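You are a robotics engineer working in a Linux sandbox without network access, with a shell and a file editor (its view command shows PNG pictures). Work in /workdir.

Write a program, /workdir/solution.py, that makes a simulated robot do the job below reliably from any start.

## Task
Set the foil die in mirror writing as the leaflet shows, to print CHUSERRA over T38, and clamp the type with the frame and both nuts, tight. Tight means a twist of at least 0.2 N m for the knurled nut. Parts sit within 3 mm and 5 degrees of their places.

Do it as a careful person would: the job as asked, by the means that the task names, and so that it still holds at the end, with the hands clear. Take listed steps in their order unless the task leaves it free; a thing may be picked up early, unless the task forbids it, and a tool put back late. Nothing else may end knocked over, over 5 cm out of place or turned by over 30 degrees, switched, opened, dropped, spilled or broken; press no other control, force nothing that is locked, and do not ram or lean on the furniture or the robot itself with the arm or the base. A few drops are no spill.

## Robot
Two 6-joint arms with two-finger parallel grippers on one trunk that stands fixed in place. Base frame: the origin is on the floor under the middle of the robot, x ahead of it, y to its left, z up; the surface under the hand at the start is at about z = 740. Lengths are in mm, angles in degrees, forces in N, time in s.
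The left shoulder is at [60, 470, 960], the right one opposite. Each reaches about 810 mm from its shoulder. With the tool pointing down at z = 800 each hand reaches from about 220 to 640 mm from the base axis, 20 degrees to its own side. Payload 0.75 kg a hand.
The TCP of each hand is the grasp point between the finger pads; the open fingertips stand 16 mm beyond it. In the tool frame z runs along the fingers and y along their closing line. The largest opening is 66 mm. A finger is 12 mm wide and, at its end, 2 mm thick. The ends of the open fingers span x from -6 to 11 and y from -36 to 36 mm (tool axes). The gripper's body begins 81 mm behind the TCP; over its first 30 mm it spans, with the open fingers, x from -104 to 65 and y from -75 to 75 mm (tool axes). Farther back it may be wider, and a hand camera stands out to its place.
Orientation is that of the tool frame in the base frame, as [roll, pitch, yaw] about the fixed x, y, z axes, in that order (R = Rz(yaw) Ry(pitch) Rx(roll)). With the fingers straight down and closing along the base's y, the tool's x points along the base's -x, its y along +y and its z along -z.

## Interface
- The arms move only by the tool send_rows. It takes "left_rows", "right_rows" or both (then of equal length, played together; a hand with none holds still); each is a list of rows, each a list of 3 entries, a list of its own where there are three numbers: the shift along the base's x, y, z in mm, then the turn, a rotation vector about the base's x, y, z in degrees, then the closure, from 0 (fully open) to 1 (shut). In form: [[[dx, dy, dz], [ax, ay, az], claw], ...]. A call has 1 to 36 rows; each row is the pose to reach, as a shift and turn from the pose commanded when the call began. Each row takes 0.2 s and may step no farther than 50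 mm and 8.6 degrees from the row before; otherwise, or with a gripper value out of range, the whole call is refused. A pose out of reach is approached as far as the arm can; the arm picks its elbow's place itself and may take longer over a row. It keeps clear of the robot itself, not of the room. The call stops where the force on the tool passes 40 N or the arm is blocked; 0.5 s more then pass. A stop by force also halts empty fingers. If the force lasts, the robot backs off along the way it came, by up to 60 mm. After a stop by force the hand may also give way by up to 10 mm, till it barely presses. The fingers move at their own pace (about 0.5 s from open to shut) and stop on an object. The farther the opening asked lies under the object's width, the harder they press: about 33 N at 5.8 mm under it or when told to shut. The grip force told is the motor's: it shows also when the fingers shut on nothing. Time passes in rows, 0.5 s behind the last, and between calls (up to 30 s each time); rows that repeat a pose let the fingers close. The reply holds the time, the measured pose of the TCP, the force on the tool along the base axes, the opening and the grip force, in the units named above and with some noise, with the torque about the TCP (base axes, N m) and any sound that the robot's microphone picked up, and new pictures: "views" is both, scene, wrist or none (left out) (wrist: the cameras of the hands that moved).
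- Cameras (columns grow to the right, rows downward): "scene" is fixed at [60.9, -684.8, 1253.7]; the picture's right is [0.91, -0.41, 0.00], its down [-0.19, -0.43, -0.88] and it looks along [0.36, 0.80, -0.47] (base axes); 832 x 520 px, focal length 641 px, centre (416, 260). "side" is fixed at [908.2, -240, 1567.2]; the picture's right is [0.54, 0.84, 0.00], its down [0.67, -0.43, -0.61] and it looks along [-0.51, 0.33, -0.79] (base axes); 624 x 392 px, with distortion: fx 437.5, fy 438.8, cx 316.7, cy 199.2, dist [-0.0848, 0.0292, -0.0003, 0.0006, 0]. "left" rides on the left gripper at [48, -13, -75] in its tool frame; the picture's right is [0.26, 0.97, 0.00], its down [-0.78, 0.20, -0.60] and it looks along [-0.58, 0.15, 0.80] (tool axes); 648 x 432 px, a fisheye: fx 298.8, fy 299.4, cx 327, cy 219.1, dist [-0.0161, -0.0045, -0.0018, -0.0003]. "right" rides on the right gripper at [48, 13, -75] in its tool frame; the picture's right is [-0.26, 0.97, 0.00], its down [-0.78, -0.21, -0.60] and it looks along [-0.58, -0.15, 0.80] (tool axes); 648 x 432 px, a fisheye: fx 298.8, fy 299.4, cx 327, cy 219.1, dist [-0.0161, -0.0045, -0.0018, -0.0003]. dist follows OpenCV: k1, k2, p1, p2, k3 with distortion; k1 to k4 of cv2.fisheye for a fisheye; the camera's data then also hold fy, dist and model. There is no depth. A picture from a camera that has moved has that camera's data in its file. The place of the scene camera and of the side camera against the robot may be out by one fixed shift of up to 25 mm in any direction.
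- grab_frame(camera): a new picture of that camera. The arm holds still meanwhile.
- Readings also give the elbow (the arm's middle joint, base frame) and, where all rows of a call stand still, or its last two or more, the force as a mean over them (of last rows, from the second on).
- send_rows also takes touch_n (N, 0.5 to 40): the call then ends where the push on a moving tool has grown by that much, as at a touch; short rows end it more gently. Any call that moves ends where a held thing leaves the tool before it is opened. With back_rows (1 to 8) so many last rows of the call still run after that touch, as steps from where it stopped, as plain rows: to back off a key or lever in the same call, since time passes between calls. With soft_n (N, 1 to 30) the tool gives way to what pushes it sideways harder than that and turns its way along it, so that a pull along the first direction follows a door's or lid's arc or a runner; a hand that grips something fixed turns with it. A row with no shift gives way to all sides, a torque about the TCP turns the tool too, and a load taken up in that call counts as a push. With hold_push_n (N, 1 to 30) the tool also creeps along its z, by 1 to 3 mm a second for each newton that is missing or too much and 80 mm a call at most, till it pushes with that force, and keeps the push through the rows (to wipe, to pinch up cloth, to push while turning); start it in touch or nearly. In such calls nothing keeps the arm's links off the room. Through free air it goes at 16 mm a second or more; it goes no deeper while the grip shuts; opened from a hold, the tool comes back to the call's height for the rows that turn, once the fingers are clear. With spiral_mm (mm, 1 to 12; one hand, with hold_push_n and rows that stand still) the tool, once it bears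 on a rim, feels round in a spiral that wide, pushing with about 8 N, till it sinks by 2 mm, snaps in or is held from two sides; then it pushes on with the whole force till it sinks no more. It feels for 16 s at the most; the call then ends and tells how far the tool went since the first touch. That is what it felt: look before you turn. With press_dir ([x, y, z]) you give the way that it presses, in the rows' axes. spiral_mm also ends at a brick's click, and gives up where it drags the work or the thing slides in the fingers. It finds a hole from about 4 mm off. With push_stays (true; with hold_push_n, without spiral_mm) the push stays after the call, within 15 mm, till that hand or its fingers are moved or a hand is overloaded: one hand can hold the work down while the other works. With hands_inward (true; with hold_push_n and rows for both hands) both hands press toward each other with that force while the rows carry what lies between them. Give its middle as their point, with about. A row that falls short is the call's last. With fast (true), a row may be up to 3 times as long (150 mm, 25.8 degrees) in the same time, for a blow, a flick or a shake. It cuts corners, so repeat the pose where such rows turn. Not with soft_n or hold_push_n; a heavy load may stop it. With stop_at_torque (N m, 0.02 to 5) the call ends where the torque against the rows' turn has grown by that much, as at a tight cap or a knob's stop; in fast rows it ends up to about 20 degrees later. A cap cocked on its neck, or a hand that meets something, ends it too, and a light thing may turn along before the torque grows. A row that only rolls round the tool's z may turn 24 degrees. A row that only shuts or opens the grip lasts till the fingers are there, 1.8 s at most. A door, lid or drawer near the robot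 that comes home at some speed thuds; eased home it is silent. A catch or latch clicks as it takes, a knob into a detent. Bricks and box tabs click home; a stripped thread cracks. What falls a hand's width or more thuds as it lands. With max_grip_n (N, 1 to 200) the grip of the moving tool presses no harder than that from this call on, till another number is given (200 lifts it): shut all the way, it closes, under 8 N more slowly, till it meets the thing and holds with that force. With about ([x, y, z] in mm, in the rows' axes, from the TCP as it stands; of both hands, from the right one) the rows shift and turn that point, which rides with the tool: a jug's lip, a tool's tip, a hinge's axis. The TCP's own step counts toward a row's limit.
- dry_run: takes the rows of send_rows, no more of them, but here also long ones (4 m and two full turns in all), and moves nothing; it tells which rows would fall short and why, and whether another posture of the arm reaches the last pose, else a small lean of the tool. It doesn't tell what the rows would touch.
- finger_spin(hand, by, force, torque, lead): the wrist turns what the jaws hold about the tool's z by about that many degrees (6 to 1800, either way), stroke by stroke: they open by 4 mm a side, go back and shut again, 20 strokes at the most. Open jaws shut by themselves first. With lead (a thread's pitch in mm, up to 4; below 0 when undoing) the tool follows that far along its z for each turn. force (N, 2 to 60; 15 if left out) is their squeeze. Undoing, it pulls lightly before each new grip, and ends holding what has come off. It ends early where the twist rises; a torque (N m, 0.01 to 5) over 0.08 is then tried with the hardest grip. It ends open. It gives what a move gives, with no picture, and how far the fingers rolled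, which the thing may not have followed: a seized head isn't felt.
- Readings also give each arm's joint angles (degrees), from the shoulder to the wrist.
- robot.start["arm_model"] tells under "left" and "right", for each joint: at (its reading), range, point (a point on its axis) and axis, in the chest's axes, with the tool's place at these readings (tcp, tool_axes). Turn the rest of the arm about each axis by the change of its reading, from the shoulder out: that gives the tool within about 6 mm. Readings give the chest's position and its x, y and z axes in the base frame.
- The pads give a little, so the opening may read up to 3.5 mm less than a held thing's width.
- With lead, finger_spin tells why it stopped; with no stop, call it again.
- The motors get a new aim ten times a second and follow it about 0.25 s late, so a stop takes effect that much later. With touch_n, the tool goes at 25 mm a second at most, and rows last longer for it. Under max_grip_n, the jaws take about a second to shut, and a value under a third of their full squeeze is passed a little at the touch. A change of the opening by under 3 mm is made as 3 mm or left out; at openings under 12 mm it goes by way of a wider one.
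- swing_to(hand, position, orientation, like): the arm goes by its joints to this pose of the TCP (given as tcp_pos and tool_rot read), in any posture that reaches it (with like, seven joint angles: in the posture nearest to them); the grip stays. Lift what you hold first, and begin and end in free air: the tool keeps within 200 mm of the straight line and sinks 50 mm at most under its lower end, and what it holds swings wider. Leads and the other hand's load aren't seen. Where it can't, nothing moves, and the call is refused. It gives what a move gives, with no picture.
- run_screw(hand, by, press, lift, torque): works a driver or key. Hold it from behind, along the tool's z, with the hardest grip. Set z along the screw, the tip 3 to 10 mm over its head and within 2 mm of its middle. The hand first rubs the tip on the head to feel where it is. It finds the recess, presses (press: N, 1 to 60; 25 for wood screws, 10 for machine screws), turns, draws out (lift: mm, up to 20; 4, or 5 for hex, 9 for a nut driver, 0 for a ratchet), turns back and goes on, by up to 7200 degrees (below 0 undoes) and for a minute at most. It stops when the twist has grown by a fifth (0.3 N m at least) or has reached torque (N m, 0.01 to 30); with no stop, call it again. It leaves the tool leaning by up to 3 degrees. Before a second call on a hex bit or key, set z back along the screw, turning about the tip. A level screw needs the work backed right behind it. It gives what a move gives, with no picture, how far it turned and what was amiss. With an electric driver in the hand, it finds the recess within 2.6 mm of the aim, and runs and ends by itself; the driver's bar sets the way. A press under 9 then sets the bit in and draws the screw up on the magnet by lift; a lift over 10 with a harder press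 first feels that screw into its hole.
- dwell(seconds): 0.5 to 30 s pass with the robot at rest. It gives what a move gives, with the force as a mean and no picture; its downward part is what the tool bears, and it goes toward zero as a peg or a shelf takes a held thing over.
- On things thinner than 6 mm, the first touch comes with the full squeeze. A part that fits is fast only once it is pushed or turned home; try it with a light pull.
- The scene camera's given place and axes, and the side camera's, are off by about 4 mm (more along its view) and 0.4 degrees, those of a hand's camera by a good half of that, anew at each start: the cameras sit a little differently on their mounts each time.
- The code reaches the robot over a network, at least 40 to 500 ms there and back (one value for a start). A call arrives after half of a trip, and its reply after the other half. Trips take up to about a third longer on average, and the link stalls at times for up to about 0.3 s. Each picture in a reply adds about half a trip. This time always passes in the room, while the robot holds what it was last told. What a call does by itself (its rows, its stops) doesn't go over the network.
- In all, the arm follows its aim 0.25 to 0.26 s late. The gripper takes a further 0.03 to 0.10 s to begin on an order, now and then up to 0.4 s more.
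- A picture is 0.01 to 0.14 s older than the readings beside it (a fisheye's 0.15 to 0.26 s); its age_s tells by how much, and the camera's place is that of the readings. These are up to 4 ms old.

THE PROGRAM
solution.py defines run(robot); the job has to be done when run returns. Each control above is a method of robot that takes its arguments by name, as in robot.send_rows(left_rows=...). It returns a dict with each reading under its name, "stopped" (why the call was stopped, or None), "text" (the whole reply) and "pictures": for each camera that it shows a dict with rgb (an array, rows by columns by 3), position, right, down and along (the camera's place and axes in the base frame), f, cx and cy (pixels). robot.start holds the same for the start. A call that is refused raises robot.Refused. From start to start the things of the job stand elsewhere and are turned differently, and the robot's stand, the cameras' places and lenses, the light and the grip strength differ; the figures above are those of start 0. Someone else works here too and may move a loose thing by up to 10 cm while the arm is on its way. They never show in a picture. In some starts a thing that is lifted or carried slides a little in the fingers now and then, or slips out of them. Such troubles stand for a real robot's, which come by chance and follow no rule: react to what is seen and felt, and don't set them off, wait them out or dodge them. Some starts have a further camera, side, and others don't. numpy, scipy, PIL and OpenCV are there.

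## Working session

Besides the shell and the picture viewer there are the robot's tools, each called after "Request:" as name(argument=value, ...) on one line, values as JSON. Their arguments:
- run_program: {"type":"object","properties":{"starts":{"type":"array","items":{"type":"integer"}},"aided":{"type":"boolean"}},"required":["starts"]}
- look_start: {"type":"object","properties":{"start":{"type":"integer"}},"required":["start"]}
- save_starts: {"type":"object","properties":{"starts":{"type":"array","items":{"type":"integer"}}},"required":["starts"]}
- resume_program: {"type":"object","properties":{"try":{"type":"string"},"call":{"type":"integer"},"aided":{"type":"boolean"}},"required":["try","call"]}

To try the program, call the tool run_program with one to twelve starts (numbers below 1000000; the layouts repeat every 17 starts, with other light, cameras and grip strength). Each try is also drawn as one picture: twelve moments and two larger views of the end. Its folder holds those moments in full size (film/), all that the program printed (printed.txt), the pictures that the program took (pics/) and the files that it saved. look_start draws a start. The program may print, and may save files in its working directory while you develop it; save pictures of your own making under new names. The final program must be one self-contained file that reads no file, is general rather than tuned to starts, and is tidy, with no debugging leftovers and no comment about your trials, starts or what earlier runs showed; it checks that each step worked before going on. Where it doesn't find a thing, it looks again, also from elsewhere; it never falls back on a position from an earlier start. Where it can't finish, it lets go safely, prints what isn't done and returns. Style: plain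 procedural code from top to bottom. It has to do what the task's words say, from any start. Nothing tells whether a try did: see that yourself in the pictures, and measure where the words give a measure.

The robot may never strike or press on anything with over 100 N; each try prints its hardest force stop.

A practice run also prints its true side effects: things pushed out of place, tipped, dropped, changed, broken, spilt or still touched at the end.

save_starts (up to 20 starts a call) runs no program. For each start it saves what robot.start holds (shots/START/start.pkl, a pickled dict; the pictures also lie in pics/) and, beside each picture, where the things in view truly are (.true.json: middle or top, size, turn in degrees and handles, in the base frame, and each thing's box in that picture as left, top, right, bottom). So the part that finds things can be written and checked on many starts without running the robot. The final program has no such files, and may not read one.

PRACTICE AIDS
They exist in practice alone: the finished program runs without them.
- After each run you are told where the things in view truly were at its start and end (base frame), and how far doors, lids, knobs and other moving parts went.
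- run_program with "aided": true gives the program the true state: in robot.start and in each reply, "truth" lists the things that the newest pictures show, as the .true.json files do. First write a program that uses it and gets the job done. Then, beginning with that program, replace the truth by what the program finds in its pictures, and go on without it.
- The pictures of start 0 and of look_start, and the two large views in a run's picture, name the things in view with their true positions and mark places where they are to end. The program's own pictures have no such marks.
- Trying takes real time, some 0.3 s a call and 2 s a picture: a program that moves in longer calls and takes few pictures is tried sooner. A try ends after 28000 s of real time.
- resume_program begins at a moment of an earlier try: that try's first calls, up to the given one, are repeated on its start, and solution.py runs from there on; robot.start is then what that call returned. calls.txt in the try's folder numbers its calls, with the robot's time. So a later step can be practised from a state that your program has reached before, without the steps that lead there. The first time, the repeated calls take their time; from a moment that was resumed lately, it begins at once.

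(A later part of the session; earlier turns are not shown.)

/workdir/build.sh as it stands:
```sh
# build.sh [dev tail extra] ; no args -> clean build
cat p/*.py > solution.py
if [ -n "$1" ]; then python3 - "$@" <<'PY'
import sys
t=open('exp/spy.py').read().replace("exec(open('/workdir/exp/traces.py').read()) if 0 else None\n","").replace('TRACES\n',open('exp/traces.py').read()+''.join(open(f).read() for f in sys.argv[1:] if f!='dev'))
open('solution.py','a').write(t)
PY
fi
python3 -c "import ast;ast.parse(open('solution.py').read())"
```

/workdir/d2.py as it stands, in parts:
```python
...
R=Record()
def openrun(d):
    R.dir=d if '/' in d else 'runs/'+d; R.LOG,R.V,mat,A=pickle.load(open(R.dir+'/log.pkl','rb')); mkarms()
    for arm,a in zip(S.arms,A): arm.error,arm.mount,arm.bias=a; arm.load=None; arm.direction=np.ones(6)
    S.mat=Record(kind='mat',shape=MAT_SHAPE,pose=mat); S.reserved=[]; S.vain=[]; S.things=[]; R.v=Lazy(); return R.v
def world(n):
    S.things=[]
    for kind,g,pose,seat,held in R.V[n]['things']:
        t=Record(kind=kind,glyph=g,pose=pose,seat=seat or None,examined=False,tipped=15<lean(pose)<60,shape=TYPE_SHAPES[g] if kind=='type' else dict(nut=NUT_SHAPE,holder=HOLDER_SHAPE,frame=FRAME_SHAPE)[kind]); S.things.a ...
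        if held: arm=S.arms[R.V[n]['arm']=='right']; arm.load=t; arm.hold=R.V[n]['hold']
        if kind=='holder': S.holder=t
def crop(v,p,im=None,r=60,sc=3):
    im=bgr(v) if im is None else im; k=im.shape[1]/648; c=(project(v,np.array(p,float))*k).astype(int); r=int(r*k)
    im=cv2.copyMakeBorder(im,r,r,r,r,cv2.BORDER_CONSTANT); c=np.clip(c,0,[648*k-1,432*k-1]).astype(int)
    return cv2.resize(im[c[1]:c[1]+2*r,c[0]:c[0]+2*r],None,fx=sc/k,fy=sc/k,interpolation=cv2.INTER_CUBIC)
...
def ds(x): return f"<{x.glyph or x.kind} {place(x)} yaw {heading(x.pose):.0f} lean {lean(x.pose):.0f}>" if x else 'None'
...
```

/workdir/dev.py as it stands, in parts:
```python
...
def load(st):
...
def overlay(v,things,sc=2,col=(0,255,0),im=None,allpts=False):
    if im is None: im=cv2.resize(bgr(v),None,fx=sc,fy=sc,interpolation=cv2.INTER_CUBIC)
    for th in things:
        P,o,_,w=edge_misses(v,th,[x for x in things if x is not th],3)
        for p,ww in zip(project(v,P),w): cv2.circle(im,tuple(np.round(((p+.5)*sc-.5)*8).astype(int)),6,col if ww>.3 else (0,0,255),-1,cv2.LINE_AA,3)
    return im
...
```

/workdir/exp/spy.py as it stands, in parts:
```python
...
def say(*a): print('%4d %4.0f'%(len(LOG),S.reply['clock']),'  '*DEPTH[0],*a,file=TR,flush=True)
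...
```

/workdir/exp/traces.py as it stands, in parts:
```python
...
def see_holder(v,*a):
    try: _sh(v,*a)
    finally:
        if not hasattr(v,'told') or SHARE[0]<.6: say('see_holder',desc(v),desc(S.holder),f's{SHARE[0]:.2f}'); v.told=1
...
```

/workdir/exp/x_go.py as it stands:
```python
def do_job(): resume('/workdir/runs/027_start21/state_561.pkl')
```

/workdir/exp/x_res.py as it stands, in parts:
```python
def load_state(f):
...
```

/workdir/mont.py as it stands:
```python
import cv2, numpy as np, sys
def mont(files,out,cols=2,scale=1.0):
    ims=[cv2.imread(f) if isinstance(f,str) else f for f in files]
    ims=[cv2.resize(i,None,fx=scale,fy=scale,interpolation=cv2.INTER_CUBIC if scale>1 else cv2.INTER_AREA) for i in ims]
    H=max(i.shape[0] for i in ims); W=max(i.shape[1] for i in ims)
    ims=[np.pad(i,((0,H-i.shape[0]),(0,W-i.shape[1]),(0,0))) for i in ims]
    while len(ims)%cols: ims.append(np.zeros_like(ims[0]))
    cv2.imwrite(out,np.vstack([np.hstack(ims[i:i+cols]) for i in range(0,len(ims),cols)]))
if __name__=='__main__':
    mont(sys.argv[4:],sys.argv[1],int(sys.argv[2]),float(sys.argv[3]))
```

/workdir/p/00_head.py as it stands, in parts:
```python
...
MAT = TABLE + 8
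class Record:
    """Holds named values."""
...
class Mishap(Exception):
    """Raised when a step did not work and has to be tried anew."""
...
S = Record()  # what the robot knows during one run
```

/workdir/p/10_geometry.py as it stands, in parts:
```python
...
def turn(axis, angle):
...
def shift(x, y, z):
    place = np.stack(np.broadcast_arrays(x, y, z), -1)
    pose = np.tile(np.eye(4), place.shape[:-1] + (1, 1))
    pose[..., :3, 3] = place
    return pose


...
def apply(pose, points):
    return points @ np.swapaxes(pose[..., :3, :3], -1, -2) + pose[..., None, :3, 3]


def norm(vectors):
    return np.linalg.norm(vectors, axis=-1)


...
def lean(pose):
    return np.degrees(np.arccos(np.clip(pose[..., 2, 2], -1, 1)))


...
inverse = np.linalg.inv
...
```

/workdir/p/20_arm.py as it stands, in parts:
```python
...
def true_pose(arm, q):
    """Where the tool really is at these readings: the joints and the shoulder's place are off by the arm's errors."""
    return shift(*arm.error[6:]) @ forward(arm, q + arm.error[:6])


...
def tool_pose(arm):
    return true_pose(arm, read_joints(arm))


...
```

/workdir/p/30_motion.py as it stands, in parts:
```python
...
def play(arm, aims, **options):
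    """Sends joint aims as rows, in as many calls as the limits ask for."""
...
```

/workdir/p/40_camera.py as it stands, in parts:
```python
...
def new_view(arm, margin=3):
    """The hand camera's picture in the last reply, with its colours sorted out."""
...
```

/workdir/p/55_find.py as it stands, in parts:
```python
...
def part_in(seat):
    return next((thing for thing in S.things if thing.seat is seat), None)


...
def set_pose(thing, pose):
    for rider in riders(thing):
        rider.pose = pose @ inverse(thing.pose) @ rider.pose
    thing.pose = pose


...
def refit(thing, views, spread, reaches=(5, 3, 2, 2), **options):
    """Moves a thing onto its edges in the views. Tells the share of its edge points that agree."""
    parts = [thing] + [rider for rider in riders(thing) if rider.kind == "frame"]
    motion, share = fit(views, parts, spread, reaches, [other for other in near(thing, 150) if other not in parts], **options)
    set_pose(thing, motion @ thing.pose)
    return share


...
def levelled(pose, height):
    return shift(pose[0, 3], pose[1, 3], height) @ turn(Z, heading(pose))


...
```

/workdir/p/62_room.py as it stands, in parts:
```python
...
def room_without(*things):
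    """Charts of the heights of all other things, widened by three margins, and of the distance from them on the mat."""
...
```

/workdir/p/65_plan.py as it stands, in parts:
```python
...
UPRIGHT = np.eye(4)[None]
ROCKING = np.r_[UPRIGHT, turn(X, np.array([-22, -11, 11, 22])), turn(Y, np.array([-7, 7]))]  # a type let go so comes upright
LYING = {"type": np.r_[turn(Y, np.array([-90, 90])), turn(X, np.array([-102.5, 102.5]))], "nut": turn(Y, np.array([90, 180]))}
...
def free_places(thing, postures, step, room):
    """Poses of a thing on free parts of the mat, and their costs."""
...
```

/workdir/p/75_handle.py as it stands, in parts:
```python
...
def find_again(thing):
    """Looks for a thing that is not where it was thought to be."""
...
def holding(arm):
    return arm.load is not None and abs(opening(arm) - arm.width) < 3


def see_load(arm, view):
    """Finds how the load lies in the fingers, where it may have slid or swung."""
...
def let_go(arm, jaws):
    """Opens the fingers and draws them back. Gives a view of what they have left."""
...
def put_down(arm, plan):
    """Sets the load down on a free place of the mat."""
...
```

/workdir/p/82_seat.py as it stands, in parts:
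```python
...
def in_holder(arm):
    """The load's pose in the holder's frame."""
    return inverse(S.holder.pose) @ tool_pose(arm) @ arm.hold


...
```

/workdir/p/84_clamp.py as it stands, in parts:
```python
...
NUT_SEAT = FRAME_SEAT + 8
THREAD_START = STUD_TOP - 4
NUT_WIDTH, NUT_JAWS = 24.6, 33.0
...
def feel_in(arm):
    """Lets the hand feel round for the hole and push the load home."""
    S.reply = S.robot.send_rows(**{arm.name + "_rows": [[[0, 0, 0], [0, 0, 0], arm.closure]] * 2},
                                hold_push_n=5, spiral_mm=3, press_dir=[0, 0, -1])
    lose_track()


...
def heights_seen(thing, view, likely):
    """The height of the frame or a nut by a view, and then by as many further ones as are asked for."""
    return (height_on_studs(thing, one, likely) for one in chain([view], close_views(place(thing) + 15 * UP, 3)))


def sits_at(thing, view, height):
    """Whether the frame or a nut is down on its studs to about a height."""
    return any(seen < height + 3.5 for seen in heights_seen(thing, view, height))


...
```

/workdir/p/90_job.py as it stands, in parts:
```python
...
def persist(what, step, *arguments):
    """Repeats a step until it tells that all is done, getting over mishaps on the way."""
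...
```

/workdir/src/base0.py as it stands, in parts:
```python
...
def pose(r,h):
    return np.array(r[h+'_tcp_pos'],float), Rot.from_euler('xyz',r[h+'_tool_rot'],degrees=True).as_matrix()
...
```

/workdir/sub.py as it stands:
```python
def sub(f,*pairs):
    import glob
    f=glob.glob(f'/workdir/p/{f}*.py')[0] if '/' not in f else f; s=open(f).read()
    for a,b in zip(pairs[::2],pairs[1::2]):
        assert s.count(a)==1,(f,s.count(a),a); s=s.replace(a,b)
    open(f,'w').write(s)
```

```bash
cd /workdir && cat p/80_holder.py | head -60; cat p/50_edges.py
```

```text
# ---------------------------------------------------------------- the holder

STUDS = np.array([(STUD_X, 0, 31), (-STUD_X, 0, 31)])
SPARES = ("6", "B", "O")


def movable():
    return [thing for thing in loose("type", "nut", "frame") if thing.glyph not in SPARES]


def see_holder(view, spot, twist=4):
    """Finds the holder's pose as this arm has to reckon with it near a spot, about which it may have turned."""
    set_pose(S.holder, levelled(S.holder.pose, MAT))
    known = S.holder.pose
    poses = [known, slid(S.holder, view, spot, twist)]
    if refit_from(poses, S.holder, [view], [0.2, 0.2, 2, 3, 3, 1.5], (9, 6, 4, 2.5, 2, 2), 0.08, pivot=spot) < 0.5:
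        set_pose(S.holder, known)
        raise Mishap("the holder is not where it was")


def stud_reach(poses):
    """How far the nearer arm has to reach to stand upright over the worse of the two studs."""
    wrists = apply(poses, STUDS) + (HAND - PAD[2]) * UP
    return np.min([norm(wrists - arm.shoulder - arm.error[6:]) for arm in S.arms], 0).max(-1)


def way_of_holder(targets):
    """Poses that the holder passes on its way to some targets."""
    step = difference(targets, S.holder.pose)
    return np.stack([shift(*(step[:, 3:] * share).T) @ S.holder.pose @ turn(Z, step[:, 2] * share) for share in (0.25, 0.5, 0.75, 1)], 1)


def gap_to_plate(thing, ways):
    """How near the holder, or the somewhat smaller frame, comes to a thing on each of some ways."""
    points = apply(inverse(ways), apply(thing.pose, thing.shape.points[::9]))
    return norm(np.maximum(np.abs(points[..., :2]) - HOLDER_SHAPE.points.max(0)[:2], 0)).min((1, 2))


def holder_target():
    """The nearest place on the mat where the arms reach both studs, with the least in the way. It slides hardest lengthwise."""
    x, y, yaw = grid(np.arange(-200, 61, 10), np.arange(-200, 201, 10), np.arange(-30, 31, 10))
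    poses = shift(x, y, 0) @ levelled(S.holder.pose, MAT) @ turn(Z, yaw)
    overhang = lambda points: (np.abs(apply(inverse(S.mat.pose) @ poses, points)[..., :2]) - MAT_SIZE / 2).max((1, 2))
    poses = poses[(overhang(STUDS) < -12) & (overhang(np.zeros((1, 3))) < -20) & (stud_reach(poses) < REACH - 16)]
    if not len(poses):
        raise Unfinished("no place where the holder is in reach")
    cost = norm(apply(poses, STUDS) - apply(S.holder.pose, STUDS)).mean(1) + 2 * np.maximum(overhang(HOLDER_SHAPE.boxes.reshape(-1, 3)) + 8, 0)
    cost += 2 * np.abs((inverse(S.holder.pose) @ poses)[:, 0, 3])
    for thing in loose("type", "nut", "frame"):
        gap = gap_to_plate(thing, way_of_holder(poses))
        cost += np.maximum(30 - gap, 0) * 20 if thing.glyph in SPARES else 25 * (gap < 16)
    return poses[cost.argmin()]


def drag(end, step):
    """Slides one end of the holder over the mat by its stud, with the fingers closing along the way if they can."""
    stud = apply(S.holder.pose, STUDS)[end]
    yaw, tilt = grid(np.arange(0, 360, 15), np.arange(-45, 46, 5))
    grips = turn(Z, yaw) @ DOWN @ turn(Y, tilt) @ shift(*-PAD)
    cost = (efforts(shift(*stud) @ grips, 22, room_without()) + efforts(shift(*stud + 1.4 * step) @ grips, 22, room_without(S.holder))
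# ---------------------------------------------------------------- fitting shapes to the edges in pictures

def hidden(eye, points, thing):
    back = inverse(thing.pose)
    eye, points = apply(back, eye[None]), apply(back, points)
    reach = norm(points - eye)[:, None]
    ray = (points - eye)[:, None] / reach[..., None] + 1e-9
    first, second = (thing.shape.boxes[:, 0] + 0.03 - eye) / ray, (thing.shape.boxes[:, 1] - 0.03 - eye) / ray
    enter, leave = np.minimum(first, second).max(2), np.maximum(first, second).min(2)
    return ((enter < leave) & (leave > 0) & (enter < reach - 0.02)).any(1)


def edge_offsets(view, spots, normals, reach):
    """How far along each normal the picture has an edge, and how clear it is."""
    steps = np.arange(-reach - 1, reach + 1.1, 0.5)
    beside = normals[:, ::-1] * [1.5, -1.5]
    profile = sample(light(view), np.array([spots - beside, spots, spots + beside])[:, :, None] + normals[:, None] * steps[:, None]).mean(0)
    slope = norm(profile[:, 2:] - profile[:, :-2])
    before, middle, after, steps = slope[:, :-2], slope[:, 1:-1], slope[:, 2:], steps[2:-2]
    contrast = (middle >= before) * (middle > after) * middle / (norm(profile[:, 2:-2]) + 0.01) ** 0.55
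    best = (np.minimum(contrast, 0.1 + contrast / 10) * np.exp(-(steps / reach) ** 2)).argmax(1)
    pick = np.arange(len(best)), best
    offset = steps[best] + (before - after)[pick] / np.minimum(before - 2 * middle + after, -1e-9)[pick] / 4
    return offset, np.clip(contrast[pick] / 0.05 - 0.35, 0, 1)


def visible_edges(view, thing, others):
    """The visible edge points of a thing, their edges' numbers and normals in the picture, and the pixels per mm across these."""
    eye, points = view.pose[:3, 3], apply(thing.pose, thing.shape.points)
    seen = np.flatnonzero((sample(view.clear, project(view, points)) > 0.99) & (norm(points - eye) < 420))
    for other in [thing] + others:
        seen = seen[~hidden(eye, points[seen], other)]
    points, along = points[seen], thing.shape.along[seen] @ thing.pose[:3, :3].T
    slopes = np.stack([project(view, points + axis * 0.1) - project(view, points) for axis in np.eye(3)], 1) * 10
    normals = unit(np.einsum("ni,nij->nj", along, slopes))[:, ::-1] * [-1, 1]
    return points, thing.shape.which[seen], normals, np.einsum("nij,nj->ni", slopes, normals)


def edge_misses(view, thing, others, reach):
    """Visible edge points of a thing, with the pixels by which they miss the picture's edges, their slopes and their weights."""
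    points, which, normals, slopes = visible_edges(view, thing, others)
    spots = project(view, points)
    offsets, weights = edge_offsets(view, spots, normals, reach)
    if reach < 3:
        apart = spots[:, None] - spots
        crowded = ((np.abs(np.sum(apart * normals[:, None], 2)) < 2.5) & (norm(apart) < 5.5)
                   & (np.abs(normals @ normals.T) > 0.93) & (np.abs(which[:, None] - which) > 1))
        points, offsets, slopes, weights = (values[~crowded.any(1)] for values in (points, offsets, slopes, weights))
    return points, offsets, slopes, weights


def scan(view, things, others, motions):
    """Of many motions, the one that lays the things' edges on the clearest edges in the picture."""
    found = [visible_edges(view, thing, others + things) for thing in things]
    points, _, normals, _ = (np.concatenate(column) for column in zip(*found))
    every = len(points) // 400 + 1
    points, normals, scores = points[::every], 1.5 * normals[::every], []
    shade = cv2.GaussianBlur(np.sqrt(light(view)), (0, 0), 0.7)
    for some in np.array_split(motions, len(motions) // 500 + 1):
        spots = project(view, apply(some, points))
        contrast = norm(sample(shade, spots + normals) - sample(shade, spots - normals)) * sample(view.clear, spots)
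        scores.append(np.sqrt(np.minimum(contrast, 0.25)).sum(1))
    return motions[np.concatenate(scores).argmax()]


def fit(views, things, spread, reaches=(6, 4, 2.5, 2, 2), others=(), axes=np.eye(4), pivot=None):
    """The rigid motion that lays the things' edges on the pictures' edges, and the share of edge points that then agree.

    spread gives the likely turn about and shift along the given axes; the turn is about the pivot.
    """
    pivot = things[0].pose[:3, 3] if pivot is None else pivot
    frame = np.kron(np.eye(2), axes[:3, :3])
    prior = frame @ np.diag(1 / np.square(spread, dtype=float)) @ frame.T
    step, motion = np.zeros(6), np.eye(4)
    for reach in reaches:
        moved = [Record(shape=thing.shape, pose=motion @ thing.pose) for thing in things]
        found = [edge_misses(view, thing, [other for other in moved if other is not thing] + list(others), reach)
                 for view in views for thing in moved]
        points, misses, slopes, weights = (np.concatenate(column) for column in zip(*found))
        slopes = np.c_[np.radians(np.cross(points - pivot - step[3:], slopes)), slopes]
        change = np.zeros(6)
        for _ in range(5):
            trust = weights / (1 + ((misses - slopes @ change) * 4 / reach) ** 2) * 4 / reach**2 * min(60 / (weights.sum() + 1), 1)
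            change = np.linalg.solve(slopes.T * trust @ slopes + prior, slopes.T * trust @ misses - prior @ step)
        step += change
        motion = nudged(shift(*pivot), step) @ shift(*-pivot)
    return motion, np.sum(weights * (np.abs(misses - slopes @ change) < 1)) / max(len(weights), 20)
```

```bash
cd /workdir && cat dev.py | head -40; cat > t.py <<'E'
from d2 import *
V=openrun('031_start62')
ims=[]
for n in (206,223):
    world(n); v=V[n]; arm=v.arm; v.pose=R.V[n]['pose']
    arm.load.pose=true_pose(arm,v.q)@arm.hold
    see_holder(v,apply(S.holder.pose,np.array([[75,0,36.]]))[0])
    print(ds(S.holder),[ (t['name'],t['centre'],t['yaw']) for t in v.truth if 'type' not in t['name']])
    ims.append(overlay(v,[S.holder,S.frame,arm.load]) if 0 else None)
E
grep -n "def overlay" -A14 dev.py
```

```text
import glob,pickle,sys,time,json,os
import mont
exec(compile(''.join(open(f).read() for f in sorted(glob.glob('p/*.py'))),'solution','exec'))
np.set_printoptions(precision=2,suppress=True,linewidth=170)
DATA={int(f.split('start')[1].split('/')[0]):f for f in sorted(glob.glob('runs/01[23]_start*/log.pkl'))}
def mkarms():
    S.arms=[Record(name=n,side=s,shoulder=np.array([60,470*s,960.]),error=np.zeros(9),trim=np.zeros(6),direction=np.zeros(6),closure=0.,aim=np.zeros(6)) for n,s in(('left',1),('right',-1))]
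def load(st):
    start,LOG=pickle.load(open(DATA[st],'rb')); mkarms(); S.reply=start; V=[]; T={}
    for arm in S.arms:
        arm.mount=inverse(tool_pose(arm))@given_pose(start['pictures'][arm.name]); arm.mat_colour=(0,0); V.append(new_view(arm,10)); V[-1].phase=0; V[-1].truth=start['truth']
    parks=0
    for k,kw,b,r in LOG:
        S.reply=r
        for arm in S.arms:
            if arm.name in r.get('pictures',{}): V.append(new_view(arm,10)); V[-1].phase=1 if parks<2 else 2 if parks<4 else 3; V[-1].truth=r['truth']
            if k=='send_rows' and arm.name+'_rows' in kw and 'views' not in kw and norm(np.array(r[arm.name+'_tcp_pos'])-[300,330*arm.side,960])<8: parks+=1
    return V
def truths(V):
    T={}
    for v in V:
        for t in v.truth: T[(t['name'],tuple(t['centre']))]=t
    return list(T.values())
def bgr(v): return np.ascontiguousarray(v.rgb[...,::-1])
NAMES={'three':'3','eight':'8','six':'6'}
def tthing(t):
    n=t['name']; c=t['centre']; P=shift(c[0],c[1],t['foot_top_z'][0])@turn(Z,t['yaw'])
    if n=='type board': return Record(kind='mat',shape=MAT_SHAPE,pose=shift(c[0],c[1],MAT)@turn(Z,t['yaw']+90),t=t,glyph=None)
    if n=='type holder': return Record(kind='holder',shape=HOLDER_SHAPE,pose=P,t=t,glyph=None)
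    if n=='clamp frame': return Record(kind='frame',shape=FRAME_SHAPE,pose=P,t=t,glyph=None)
    if n=='knurled nut': return Record(kind='nut',shape=NUT_SHAPE,pose=P,t=t,glyph=None)
    if n.endswith(' type'):
        g=n.split()[1]; g=NAMES.get(g,g.upper()); return Record(kind='type',glyph=g,shape=TYPE_SHAPES[g],pose=P,t=t)
def tthings(v): return [x for x in map(tthing,v.truth) if x]
def overlay(v,things,sc=2,col=(0,255,0),im=None,allpts=False):
    if im is None: im=cv2.resize(bgr(v),None,fx=sc,fy=sc,interpolation=cv2.INTER_CUBIC)
    for th in things:
        P,o,_,w=edge_misses(v,th,[x for x in things if x is not th],3)
        for p,ww in zip(project(v,P),w): cv2.circle(im,tuple(np.round(((p+.5)*sc-.5)*8).astype(int)),6,col if ww>.3 else (0,0,255),-1,cv2.LINE_AA,3)
    return im
35:def overlay(v,things,sc=2,col=(0,255,0),im=None,allpts=False):
36-    if im is None: im=cv2.resize(bgr(v),None,fx=sc,fy=sc,interpolation=cv2.INTER_CUBIC)
37-    for th in things:
38-        P,o,_,w=edge_misses(v,th,[x for x in things if x is not th],3)
39-        for p,ww in zip(project(v,P),w): cv2.circle(im,tuple(np.round(((p+.5)*sc-.5)*8).astype(int)),6,col if ww>.3 else (0,0,255),-1,cv2.LINE_AA,3)
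40-    return im
41-def setup(st,fine=True):
42-    V=load(st); C=sorted([v for v in V if v.phase<3],key=lambda v:v.arm.name); S.things=[]
43-    for arm in S.arms: fit_mount(arm,[v for v in C if v.arm is arm])
44-    for v in V: v.pose=true_pose(v.arm,v.q)@v.arm.mount; v.clear=clear_of_fingers(v,4)
45-    S.mat=Record(shape=MAT_SHAPE,pose=find_mat_roughly(V[:4]),kind='mat'); calibrate_roughly(C)
46-    if fine: calibrate(C,[S.mat])
47-    for v in V: v.pose=true_pose(v.arm,v.q)@v.arm.mount
48-    return V,C
49-def camerr(st,V):
```

```bash
cd /workdir && cat > t.py <<'E'
from d2 import *
V=openrun('031_start62')
ims=[]
for n in (206,223):
    world(n); v=V[n]; arm=v.arm; v.pose=R.V[n]['pose']
    arm.load.pose=true_pose(arm,v.q)@arm.hold; arm.width=v.opening
    see_load(arm,v)
    see_holder(v,apply(S.holder.pose,np.array([[75,0,36.]]))[0])
    print(ds(S.holder),ds(arm.load),[ (t['name'],t['centre'],t['yaw']) for t in v.truth if 'type' not in t['name']])
    print(apply(S.holder.pose,np.array([[75,0,40.]]))[0])
    im=overlay(v,[S.holder,S.frame,arm.load],3)
    ims.append(crop(v,apply(S.holder.pose,np.array([[60,0,45.]]))[0],im,130,3.2))
cv2.imwrite('v/a.png',np.hstack(ims))
E
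python3 t.py
```

```text
<holder [426.68  -9.01 747.61] yaw 114 lean 0> <nut [397.53  59.79 835.1 ] yaw -6 lean 0> [('clamp frame', [427.0, -8.0, 773.0], 114.0), ('knurled nut', [398.0, 58.0, 834.0], 72.0), ('knurled nut', [550.0, -275.0, 753.0], 129.0)]
[396.66  59.71 787.64]Traceback (most recent call last):
  File "/workdir/t.py", line 11, in <module>
    im=overlay(v,[S.holder,S.frame,arm.load],3)
                           ^^^^^^^
AttributeError: 'Record' object has no attribute 'frame'
```

View /workdir/v/a.png

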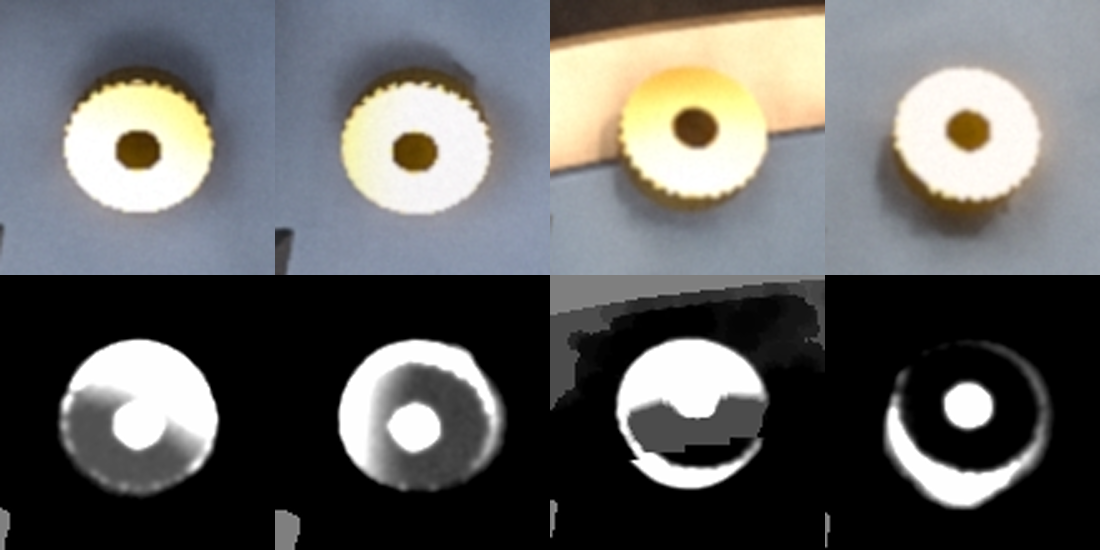

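```bash
cd /workdir && sed -i "s/        if kind=='holder': S.holder=t/        if kind=='holder': S.holder=t\n        if kind=='frame': S.frame=t/" d2.py && python3 t.py
```

```text
<holder [426.68  -9.01 747.61] yaw 114 lean 0> <nut [397.53  59.79 835.1 ] yaw -6 lean 0> [('clamp frame', [427.0, -8.0, 773.0], 114.0), ('knurled nut', [398.0, 58.0, 834.0], 72.0), ('knurled nut', [550.0, -275.0, 753.0], 129.0)]
[396.66  59.71 787.64]
<holder [426.61  -9.49 748.04] yaw 113 lean 0> <nut [399.61  53.2  832.53] yaw -67 lean 1> [('clamp frame', [427.0, -8.0, 773.0], 113.0), ('knurled nut', [400.0, 52.0, 832.0], 40.0), ('knurled nut', [550.0, -275.0, 753.0], 129.0)]
[396.99  59.46 787.96]
```

View /workdir/v/a.png

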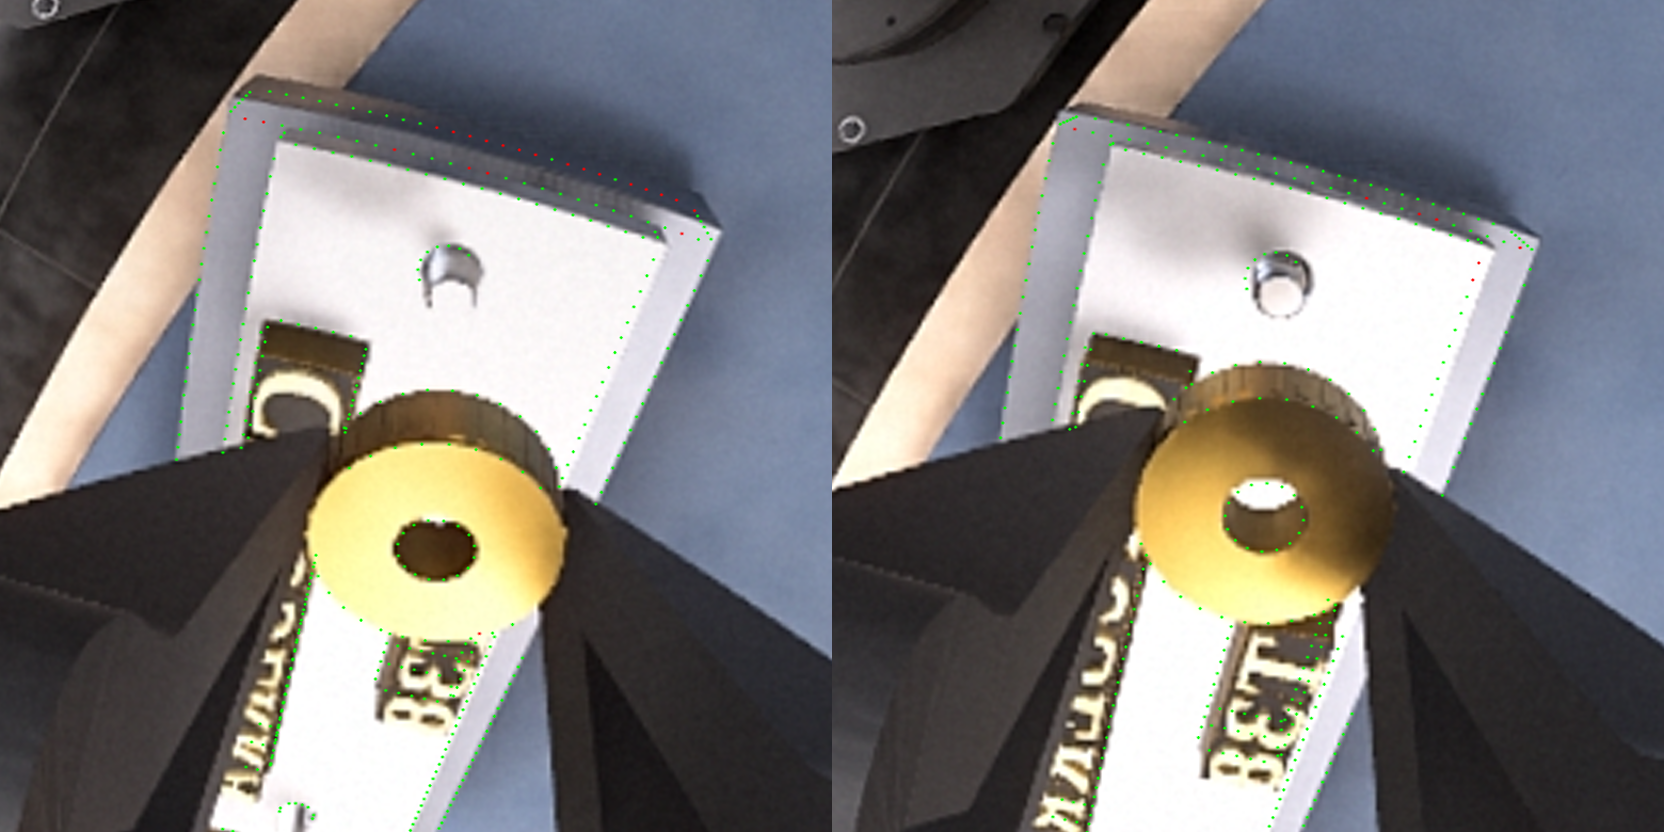

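```bash
cd /workdir && cat > t.py <<'E'
from d2 import *
V=openrun('031_start62')
ims=[]
for n in (206,223,224):
    world(n); v=V[n]; arm=v.arm; v.pose=R.V[n]['pose']
    arm.load.pose=true_pose(arm,v.q)@arm.hold; arm.width=v.opening
    see_load(arm,v)
    spot=apply(S.holder.pose,np.array([[75,0,36.]]))[0]
    set_pose(S.holder,levelled(S.holder.pose,MAT)); K=S.holder.pose; out=[]
    print(n,'frame in holder',(inverse(K)@S.frame.pose)[:3,3], 'eye',v.pose[:3,3], 'q',v.q)
    for dx in (-3,0,3):
      for dy in (-2,0,2):
        for dz in (-3,0,3):
            set_pose(S.holder,K@shift(dx,dy,dz))
            s=refit(S.holder,[v],[0.2,0.2,2,3,3,1.5],(4,2.5,2,2),pivot=spot)
            out.append((s,(inverse(K)@S.holder.pose@shift(75,0,40))[:3,3]-[75,0,40],S.holder.pose))
    out.sort(key=lambda e:-e[0])
    for s,d,_ in out[:6]: print('  %.2f'%s,d)
    set_pose(S.holder,K); see_holder(v,spot); print('  now',(inverse(K)@S.holder.pose@shift(75,0,40))[:3,3]-[75,0,40])
    set_pose(S.holder,out[0][2])
    im=overlay(v,[S.holder,S.frame,arm.load],3)
    ims.append(crop(v,apply(S.holder.pose,np.array([[60,0,45.]]))[0],im,130,3.2))
cv2.imwrite('v/a.png',np.hstack(ims[:2]))
E
python3 t.py
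```

```text
206 frame in holder [ 1.3   0.13 19.21] eye [361.09 110.14 914.2 ] q [ 49.73  35.99  78.54   3.38  54.96 -18.03]
  0.78 [2.31 0.44 0.93]
  0.77 [2.55 0.26 1.92]
  0.76 [ 2.03  0.67 -0.1 ]
  0.76 [2.52 0.3  1.81]
  0.76 [-4.12  0.88 -1.85]
  0.76 [ 1.82  0.71 -0.75]
  now [-1.02  0.69 -0.36]
223 frame in holder [ 1.3   0.13 19.21] eye [370.99  89.21 921.53] q [ 50.95  45.39  61.12   0.46  73.41 -15.78]
  0.76 [-0.94  0.38  1.77]
  0.76 [-1.14  0.85  0.25]
  0.74 [-0.96  0.32  1.65]
  0.74 [-1.15  0.77  0.28]
  0.74 [-1.18  1.01  0.07]
  0.72 [-1.1   0.17  0.72]
  now [-1.18  1.22 -0.04]
224 frame in holder [ 1.3   0.13 19.21] eye [370.12  90.08 921.37] q [ 50.96  45.02  61.81   0.62  72.92 -16.12]
  0.75 [ 0.71 -1.05  2.19]
  0.74 [ 0.38 -0.76 -0.03]
  0.73 [ 0.64 -1.1   1.83]
  0.73 [ 0.36 -0.58 -0.2 ]
  0.69 [ 3.05 -1.03  2.3 ]
  0.69 [ 3.02 -1.06  1.79]
  now [ 0.39 -0.9   0.1 ]
```

```bash
cd /workdir && cp -r p p_old10 && cat sub.py && python3 - <<'E'
from sub import sub
sub('90','''        S.frame.seat = seat
    S.lined_up''','''        S.frame.pose, S.frame.seat = S.holder.pose @ seat.pose, seat
    S.lined_up''')
sub('75','''        postures = np.r_[UPRIGHT, LYING["type"]] if arm.load.kind == "type" else UPRIGHT
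        places, left = free_places(arm.load, postures, 24, room_without(arm.load))
        put_down(arm, Record(places=places, left=left + lean(places) / 10, grip=inverse(arm.hold), width=arm.width))''',
'''        postures = UPRIGHT if arm.load is S.frame else np.r_[ROCKING[:5], LYING[arm.load.kind]]
        places, left = free_places(arm.load, postures, 24, room_without(arm.load))
        put_down(arm, Record(places=places, left=left + lean(places) / 10, grip=inverse(arm.hold) @ shift(0, 0, -4), width=arm.width))''')
sub('84','''def feel_in(arm):''','''def feel_in(arm, spiral):''','hold_push_n=5, spiral_mm=3,','hold_push_n=5, spiral_mm=spiral,',
'''def put_over_studs(arm, pose, slack=np.inf):
    """Lowers the load over the studs to a pose in the holder. Tells whether it got there; if not, it is lifted again.

    A hand that ends farther aside than the slack has only tipped its load over a stud.
    """
''','''def put_over_studs(arm, pose, spiral=3):
    """Lowers the load over the studs to a pose in the holder. Tells whether it got there; if not, it is lifted again."""
''','        feel_in(arm)\n','        feel_in(arm, spiral)\n',
'''    miss = (in_holder(arm) - pose)[:3, 3]
    if miss[2] < 2.6 and norm(miss[:2]) < slack and holding(arm):''','''    if in_holder(arm)[2, 3] < pose[2, 3] + 2.6 and holding(arm):''',
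'''    if not put_over_studs(arm, pose, 2.7 + 0.7 * attempt):
        return False
    nut.pose, nut.seat = S.holder.pose @ seat.pose, seat
    view = let_go(arm, NUT_JAWS)
    if not sits_at(nut, view, THREAD_START):
        nut.seat = None
        find_again(nut)
    elif not any(abs(seen - THREAD_START) < 4 for seen in heights_seen(nut, view, THREAD_START)):
        nut.pose, nut.seat = S.holder.pose @ shift(seat.pose[0, 3], 0, NUT_SEAT + 10) @ turn(X, 180), None
    return True
''','''    if not put_over_studs(arm, pose, 3 + attempt):
        return False
    felt = in_holder(arm)[2, 3]
    S.reply = S.robot.grab_frame(camera=arm.name)
    see_load(arm, new_view(arm))
    if lean(nut.pose) > 14:
        raise Mishap("the nut has tipped over its stud")
    nut.pose, nut.seat = S.holder.pose @ seat.pose, seat
    seen = [height for height in heights_seen(nut, let_go(arm, NUT_JAWS), THREAD_START) if height < THREAD_START + 3.5]
    nut.pose = S.holder.pose @ seat.pose
    if not seen:
        nut.seat = None
        find_again(nut)
    elif np.median(seen + [felt]) < THREAD_START - 3:
        nut.pose, nut.seat = S.holder.pose @ shift(seat.pose[0, 3], 0, NUT_SEAT + 10) @ turn(X, 180), None
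    return True
''')
E
cat res.sh; cat exp/x_res.py; cat exp/x_flip.py; ls runs/031_start62/state_* runs/031_start52/state_* | tr '\n' ' '
```

```text
def sub(f,*pairs):
    import glob
    f=glob.glob(f'/workdir/p/{f}*.py')[0] if '/' not in f else f; s=open(f).read()
    for a,b in zip(pairs[::2],pairs[1::2]):
        assert s.count(a)==1,(f,s.count(a),a); s=s.replace(a,b)
    open(f,'w').write(s)
# res.sh statefile [extra]: dev build that resumes from a saved state
echo "def do_job(): resume('/workdir/$1')" > exp/x_go.py
bash build.sh dev exp/x_res.py exp/x_go.py $2
def load_state(f):
    keep=Unp(open(f,'rb')).load(); S.things,S.arms,S.mat,S.errors,S.holder=keep.things,keep.arms,keep.mat,keep.errors,keep.holder
    S.frame=of_kind('frame')[0]; S.reserved=getattr(keep,'reserved',[])
    for a in S.arms: vars(a).setdefault('force',FIRM)
    for k,v in dict(target=None,moved=False).items(): vars(S.holder).setdefault(k,v)
    types=type_seats(); frame,*nuts=clamp_seats()
    for t in S.things:
        if t.seat: t.seat=min([s for s in types+[frame]+nuts if s.kind==t.kind],key=lambda s:norm(s.pose[:3,3]-t.seat.pose[:3,3]))
    return types,frame,nuts
def tru(name):
    return [(t['centre'],t['yaw'],t['tilt']) for t in TRUTH.get('now',[]) if name in t['name']]
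def resume(f):
    types,frame,nuts=load_state(f)
    persist("bringing the holder within reach", holder_in_reach)
    if any(t.seat for t in of_kind('frame')): globals()['rows_in_order']=lambda s:True
    if not any(t.seat for t in S.things): types=type_seats()
    set_die(types,frame,nuts)
def do_job():
    types,frame,nuts=load_state('/workdir/runs/027_start21/state_561.pkl')
    seat=nuts[1]; nut=part_in(seat)
    say('heights',[round(h,1) for h in heights_seen(nut,next(close_views(place(nut)+15*UP,1)),THREAD_START)])
    nut.pose, nut.seat = S.holder.pose @ shift(seat.pose[0, 3], 0, NUT_SEAT + 10) @ turn(X, 180), None
    globals()['rows_in_order']=lambda s:True
    set_die(types,frame,nuts)
runs/031_start52/state_120.pkl runs/031_start52/state_141.pkl runs/031_start52/state_196.pkl runs/031_start52/state_260.pkl runs/031_start52/state_284.pkl runs/031_start52/state_308.pkl runs/031_start52/state_344.pkl runs/031_start52/state_379.pkl runs/031_start52/state_401.pkl runs/031_start52/state_423.pkl runs/031_start52/state_442.pkl runs/031_start52/state_4771.pkl runs/031_start52/state_554.pkl runs/031_start52/state_570.pkl runs/031_start52/state_650.pkl runs/031_start52/state_844.pkl runs/031_start52/state_98.pkl runs/031_start62/state_117.pkl runs/031_start62/state_152.pkl runs/031_start62/state_178.pkl runs/031_start62/state_199.pkl runs/031_start62/state_223.pkl runs/031_start62/state_243.pkl runs/031_start62/state_264.pkl runs/031_start62/state_339.pkl runs/031_start62/state_358.pkl runs/031_start62/state_379.pkl runs/031_start62/state_412.pkl runs/031_start62/state_435.pkl runs/031_start62/state_688.pkl runs/031_start62/state_846.pkl 
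```

```bash
cd /workdir && cat > exp/x_tip.py <<'E'
OFF=[0]
_po=put_over_studs
def put_over_studs(arm,pose,*a):
    if OFF[0]:
        d=tool_pose(arm)[:3,0]*[1,1,0]*OFF[0]; say('OFFSET',OFF[0]); OFF[0]=0
        pose=inverse(S.holder.pose)@shift(*d)@S.holder.pose@pose
    return _po(arm,pose,*a)
def do_job():
    types,frame,nuts=load_state('/workdir/runs/031_start62/state_688.pkl')
    S.frame.pose=S.holder.pose@frame.pose
    globals()['rows_in_order']=lambda s:True
    for off in (3.5,-3.5,4.5,-4.5,2.8,-2.8):
        for seat in nuts:
            OFF[0]=off
            persist('nut',fill,seat)
        for seat in nuts: part_in(seat).seat=None
    for seat in nuts: persist('nut',fill,seat)
E
bash res.sh runs/031_start62/state_688.pkl exp/x_tip.py
```

```text
(no output)
```

Request:
resume_program(try="031_start62", call=688, aided=true)

```text
start 62: the program ran to its end; ended at 2765 s after 78 calls; force stops 0; side effects: ft nut is still touched; picture: runs/032_start62/film.png
truly, at the start (base frame, mm): type holder middle [509.0, -27.0, 768.0], turned 149.0 degrees; letter c type middle [505.0, -191.0, 762.0], turned -149.0 degrees; letter h type middle [586.0, 130.0, 762.0], turned -120.0 degrees; letter u type middle [465.0, 134.0, 762.0], turned 31.0 degrees; letter s type middle [401.0, 292.0, 762.0], turned 36.0 degrees; letter e type middle [368.0, -20.0, 762.0], turned -32.0 degrees; letter r type middle [400.0, 160.0, 762.0], turned -88.0 degrees; letter r type middle [637.0, 85.0, 750.0], turned 82.0 degrees; letter a type middle [502.0, -303.0, 762.0], turned 21.0 degrees; letter t type middle [480.0, -271.0, 762.0], turned 59.0 degrees; figure three type middle [405.0, 101.0, 762.0], turned -84.0 degrees; figure eight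 type middle [371.0, -263.0, 762.0], turned -30.0 degrees; clamp frame middle [535.0, 296.0, 752.0], turned -91.0 degrees; knurled nut middle [408.0, -161.0, 753.0], turned 128.0 degrees; knurled nut middle [550.0, -275.0, 753.0], turned 129.0 degrees; letter b type middle [401.0, 204.0, 762.0], turned -90.0 degrees
truly, at the end (base frame, mm): type holder middle [426.0, -7.0, 768.0], turned 114.0 degrees; letter c type middle [389.0, 32.0, 775.0], turned 114.0 degrees; letter h type middle [396.0, 17.0, 775.0], turned 113.0 degrees; letter u type middle [402.0, 3.0, 775.0], turned 113.0 degrees; letter s type middle [408.0, -10.0, 775.0], turned 113.0 degrees; letter e type middle [413.0, -22.0, 775.0], turned 114.0 degrees; letter r type middle [418.0, -35.0, 775.0], turned 114.0 degrees; letter r type middle [424.0, -48.0, 775.0], turned 114.0 degrees; letter a type middle [430.0, -61.0, 775.0], turned 114.0 degrees; letter t type middle [438.0, 10.0, 775.0], turned 113.0 degrees; figure three type middle [443.0, -2.0, 775.0], turned 113.0 degrees; figure eight type middle [448.0, -13.0, 775.0], turned 114.0 degrees; clamp frame middle [427.0, -8.0, 773.0], turned 114.0 degrees; knurled nut middle [396.0, 61.0, 789.0], turned 45.0 degrees; knurled nut middle [550.0, -275.0, 753.0], turned 129.0 degrees; type board middle [484.0, 12.0, 744.0], turned -90.0 degrees
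Not done: nut and all that follows ('clock').
Traceback (most recent call last):
  File "solution.py", line 2352, in run
    try: _run(Spy(robot))
         ~~~~^^^^^^^^^^^^
  File "solution.py", line 2207, in run
    step(arm)
    ~~~~^^^^^
  File "solution.py", line 1609, in set_aside
    if holding(arm):
       ~~~~~~~^^^^^
  File "solution.py", line 1559, in holding
    return arm.load is not None and abs(opening(arm) - arm.width) < 3
                                        ~~~~~~~^^^^^
  File "solution.py", line 174, in opening
    return S.reply[arm.name + "_grip_width"]
           ~~~~~~~^^^^^^^^^^^^^^^^^^^^^^^^^^
KeyError: 'left_grip_width'
```

```bash
cd /workdir && python3 - <<'E'
from sub import sub
sub('84','''    S.reply = S.robot.grab_frame(camera=arm.name)
''','''    play(arm, [arm.aim], views="wrist")
''')
E
bash res.sh runs/031_start62/state_688.pkl exp/x_tip.py
```

```text
(no output)
```

Request:
resume_program(try="031_start62", call=688, aided=true)

```text
start 62: the program ran to its end; ended at 4601 s after 617 calls; force stops 0; side effects: none; picture: runs/033_start62/film.png
truly, at the start (base frame, mm): type holder middle [509.0, -27.0, 768.0], turned 149.0 degrees; letter c type middle [505.0, -191.0, 762.0], turned -149.0 degrees; letter h type middle [586.0, 130.0, 762.0], turned -120.0 degrees; letter u type middle [465.0, 134.0, 762.0], turned 31.0 degrees; letter s type middle [401.0, 292.0, 762.0], turned 36.0 degrees; letter e type middle [368.0, -20.0, 762.0], turned -32.0 degrees; letter r type middle [400.0, 160.0, 762.0], turned -88.0 degrees; letter r type middle [637.0, 85.0, 750.0], turned 82.0 degrees; letter a type middle [502.0, -303.0, 762.0], turned 21.0 degrees; letter t type middle [480.0, -271.0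, 762.0], turned 59.0 degrees; figure three type middle [405.0, 101.0, 762.0], turned -84.0 degrees; figure eight type middle [371.0, -263.0, 762.0], turned -30.0 degrees; clamp frame middle [535.0, 296.0, 752.0], turned -91.0 degrees; knurled nut middle [408.0, -161.0, 753.0], turned 128.0 degrees; knurled nut middle [550.0, -275.0, 753.0], turned 129.0 degrees; letter b type middle [401.0, 204.0, 762.0], turned -90.0 degrees
truly, at the end (base frame, mm): type holder middle [426.0, -7.0, 768.0], turned 114.0 degrees; letter c type middle [389.0, 32.0, 775.0], turned 114.0 degrees; letter h type middle [396.0, 17.0, 775.0], turned 113.0 degrees; letter u type middle [402.0, 3.0, 775.0], turned 113.0 degrees; letter s type middle [408.0, -10.0, 775.0], turned 113.0 degrees; letter e type middle [413.0, -21.0, 775.0], turned 114.0 degrees; letter r type middle [419.0, -34.0, 775.0], turned 114.0 degrees; letter r type middle [425.0, -47.0, 775.0], turned 114.0 degrees; letter a type middle [430.0, -61.0, 775.0], turned 114.0 degrees; letter t type middle [438.0, 11.0, 775.0], turned 113.0 degrees; figure three type middle [443.0, -1.0, 775.0], turned 113.0 degrees; figure eight type middle [448.0, -12.0, 775.0], turned 114.0 degrees; clamp frame middle [427.0, -8.0, 773.0], turned 113.0 degrees; knurled nut middle [396.0, 62.0, 789.0], turned 45.0 degrees; knurled nut middle [456.0, -76.0, 789.0], turned 106.0 degrees; letter o type middle [466.0, 251.0, 762.0], turned -90.0 degrees
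```

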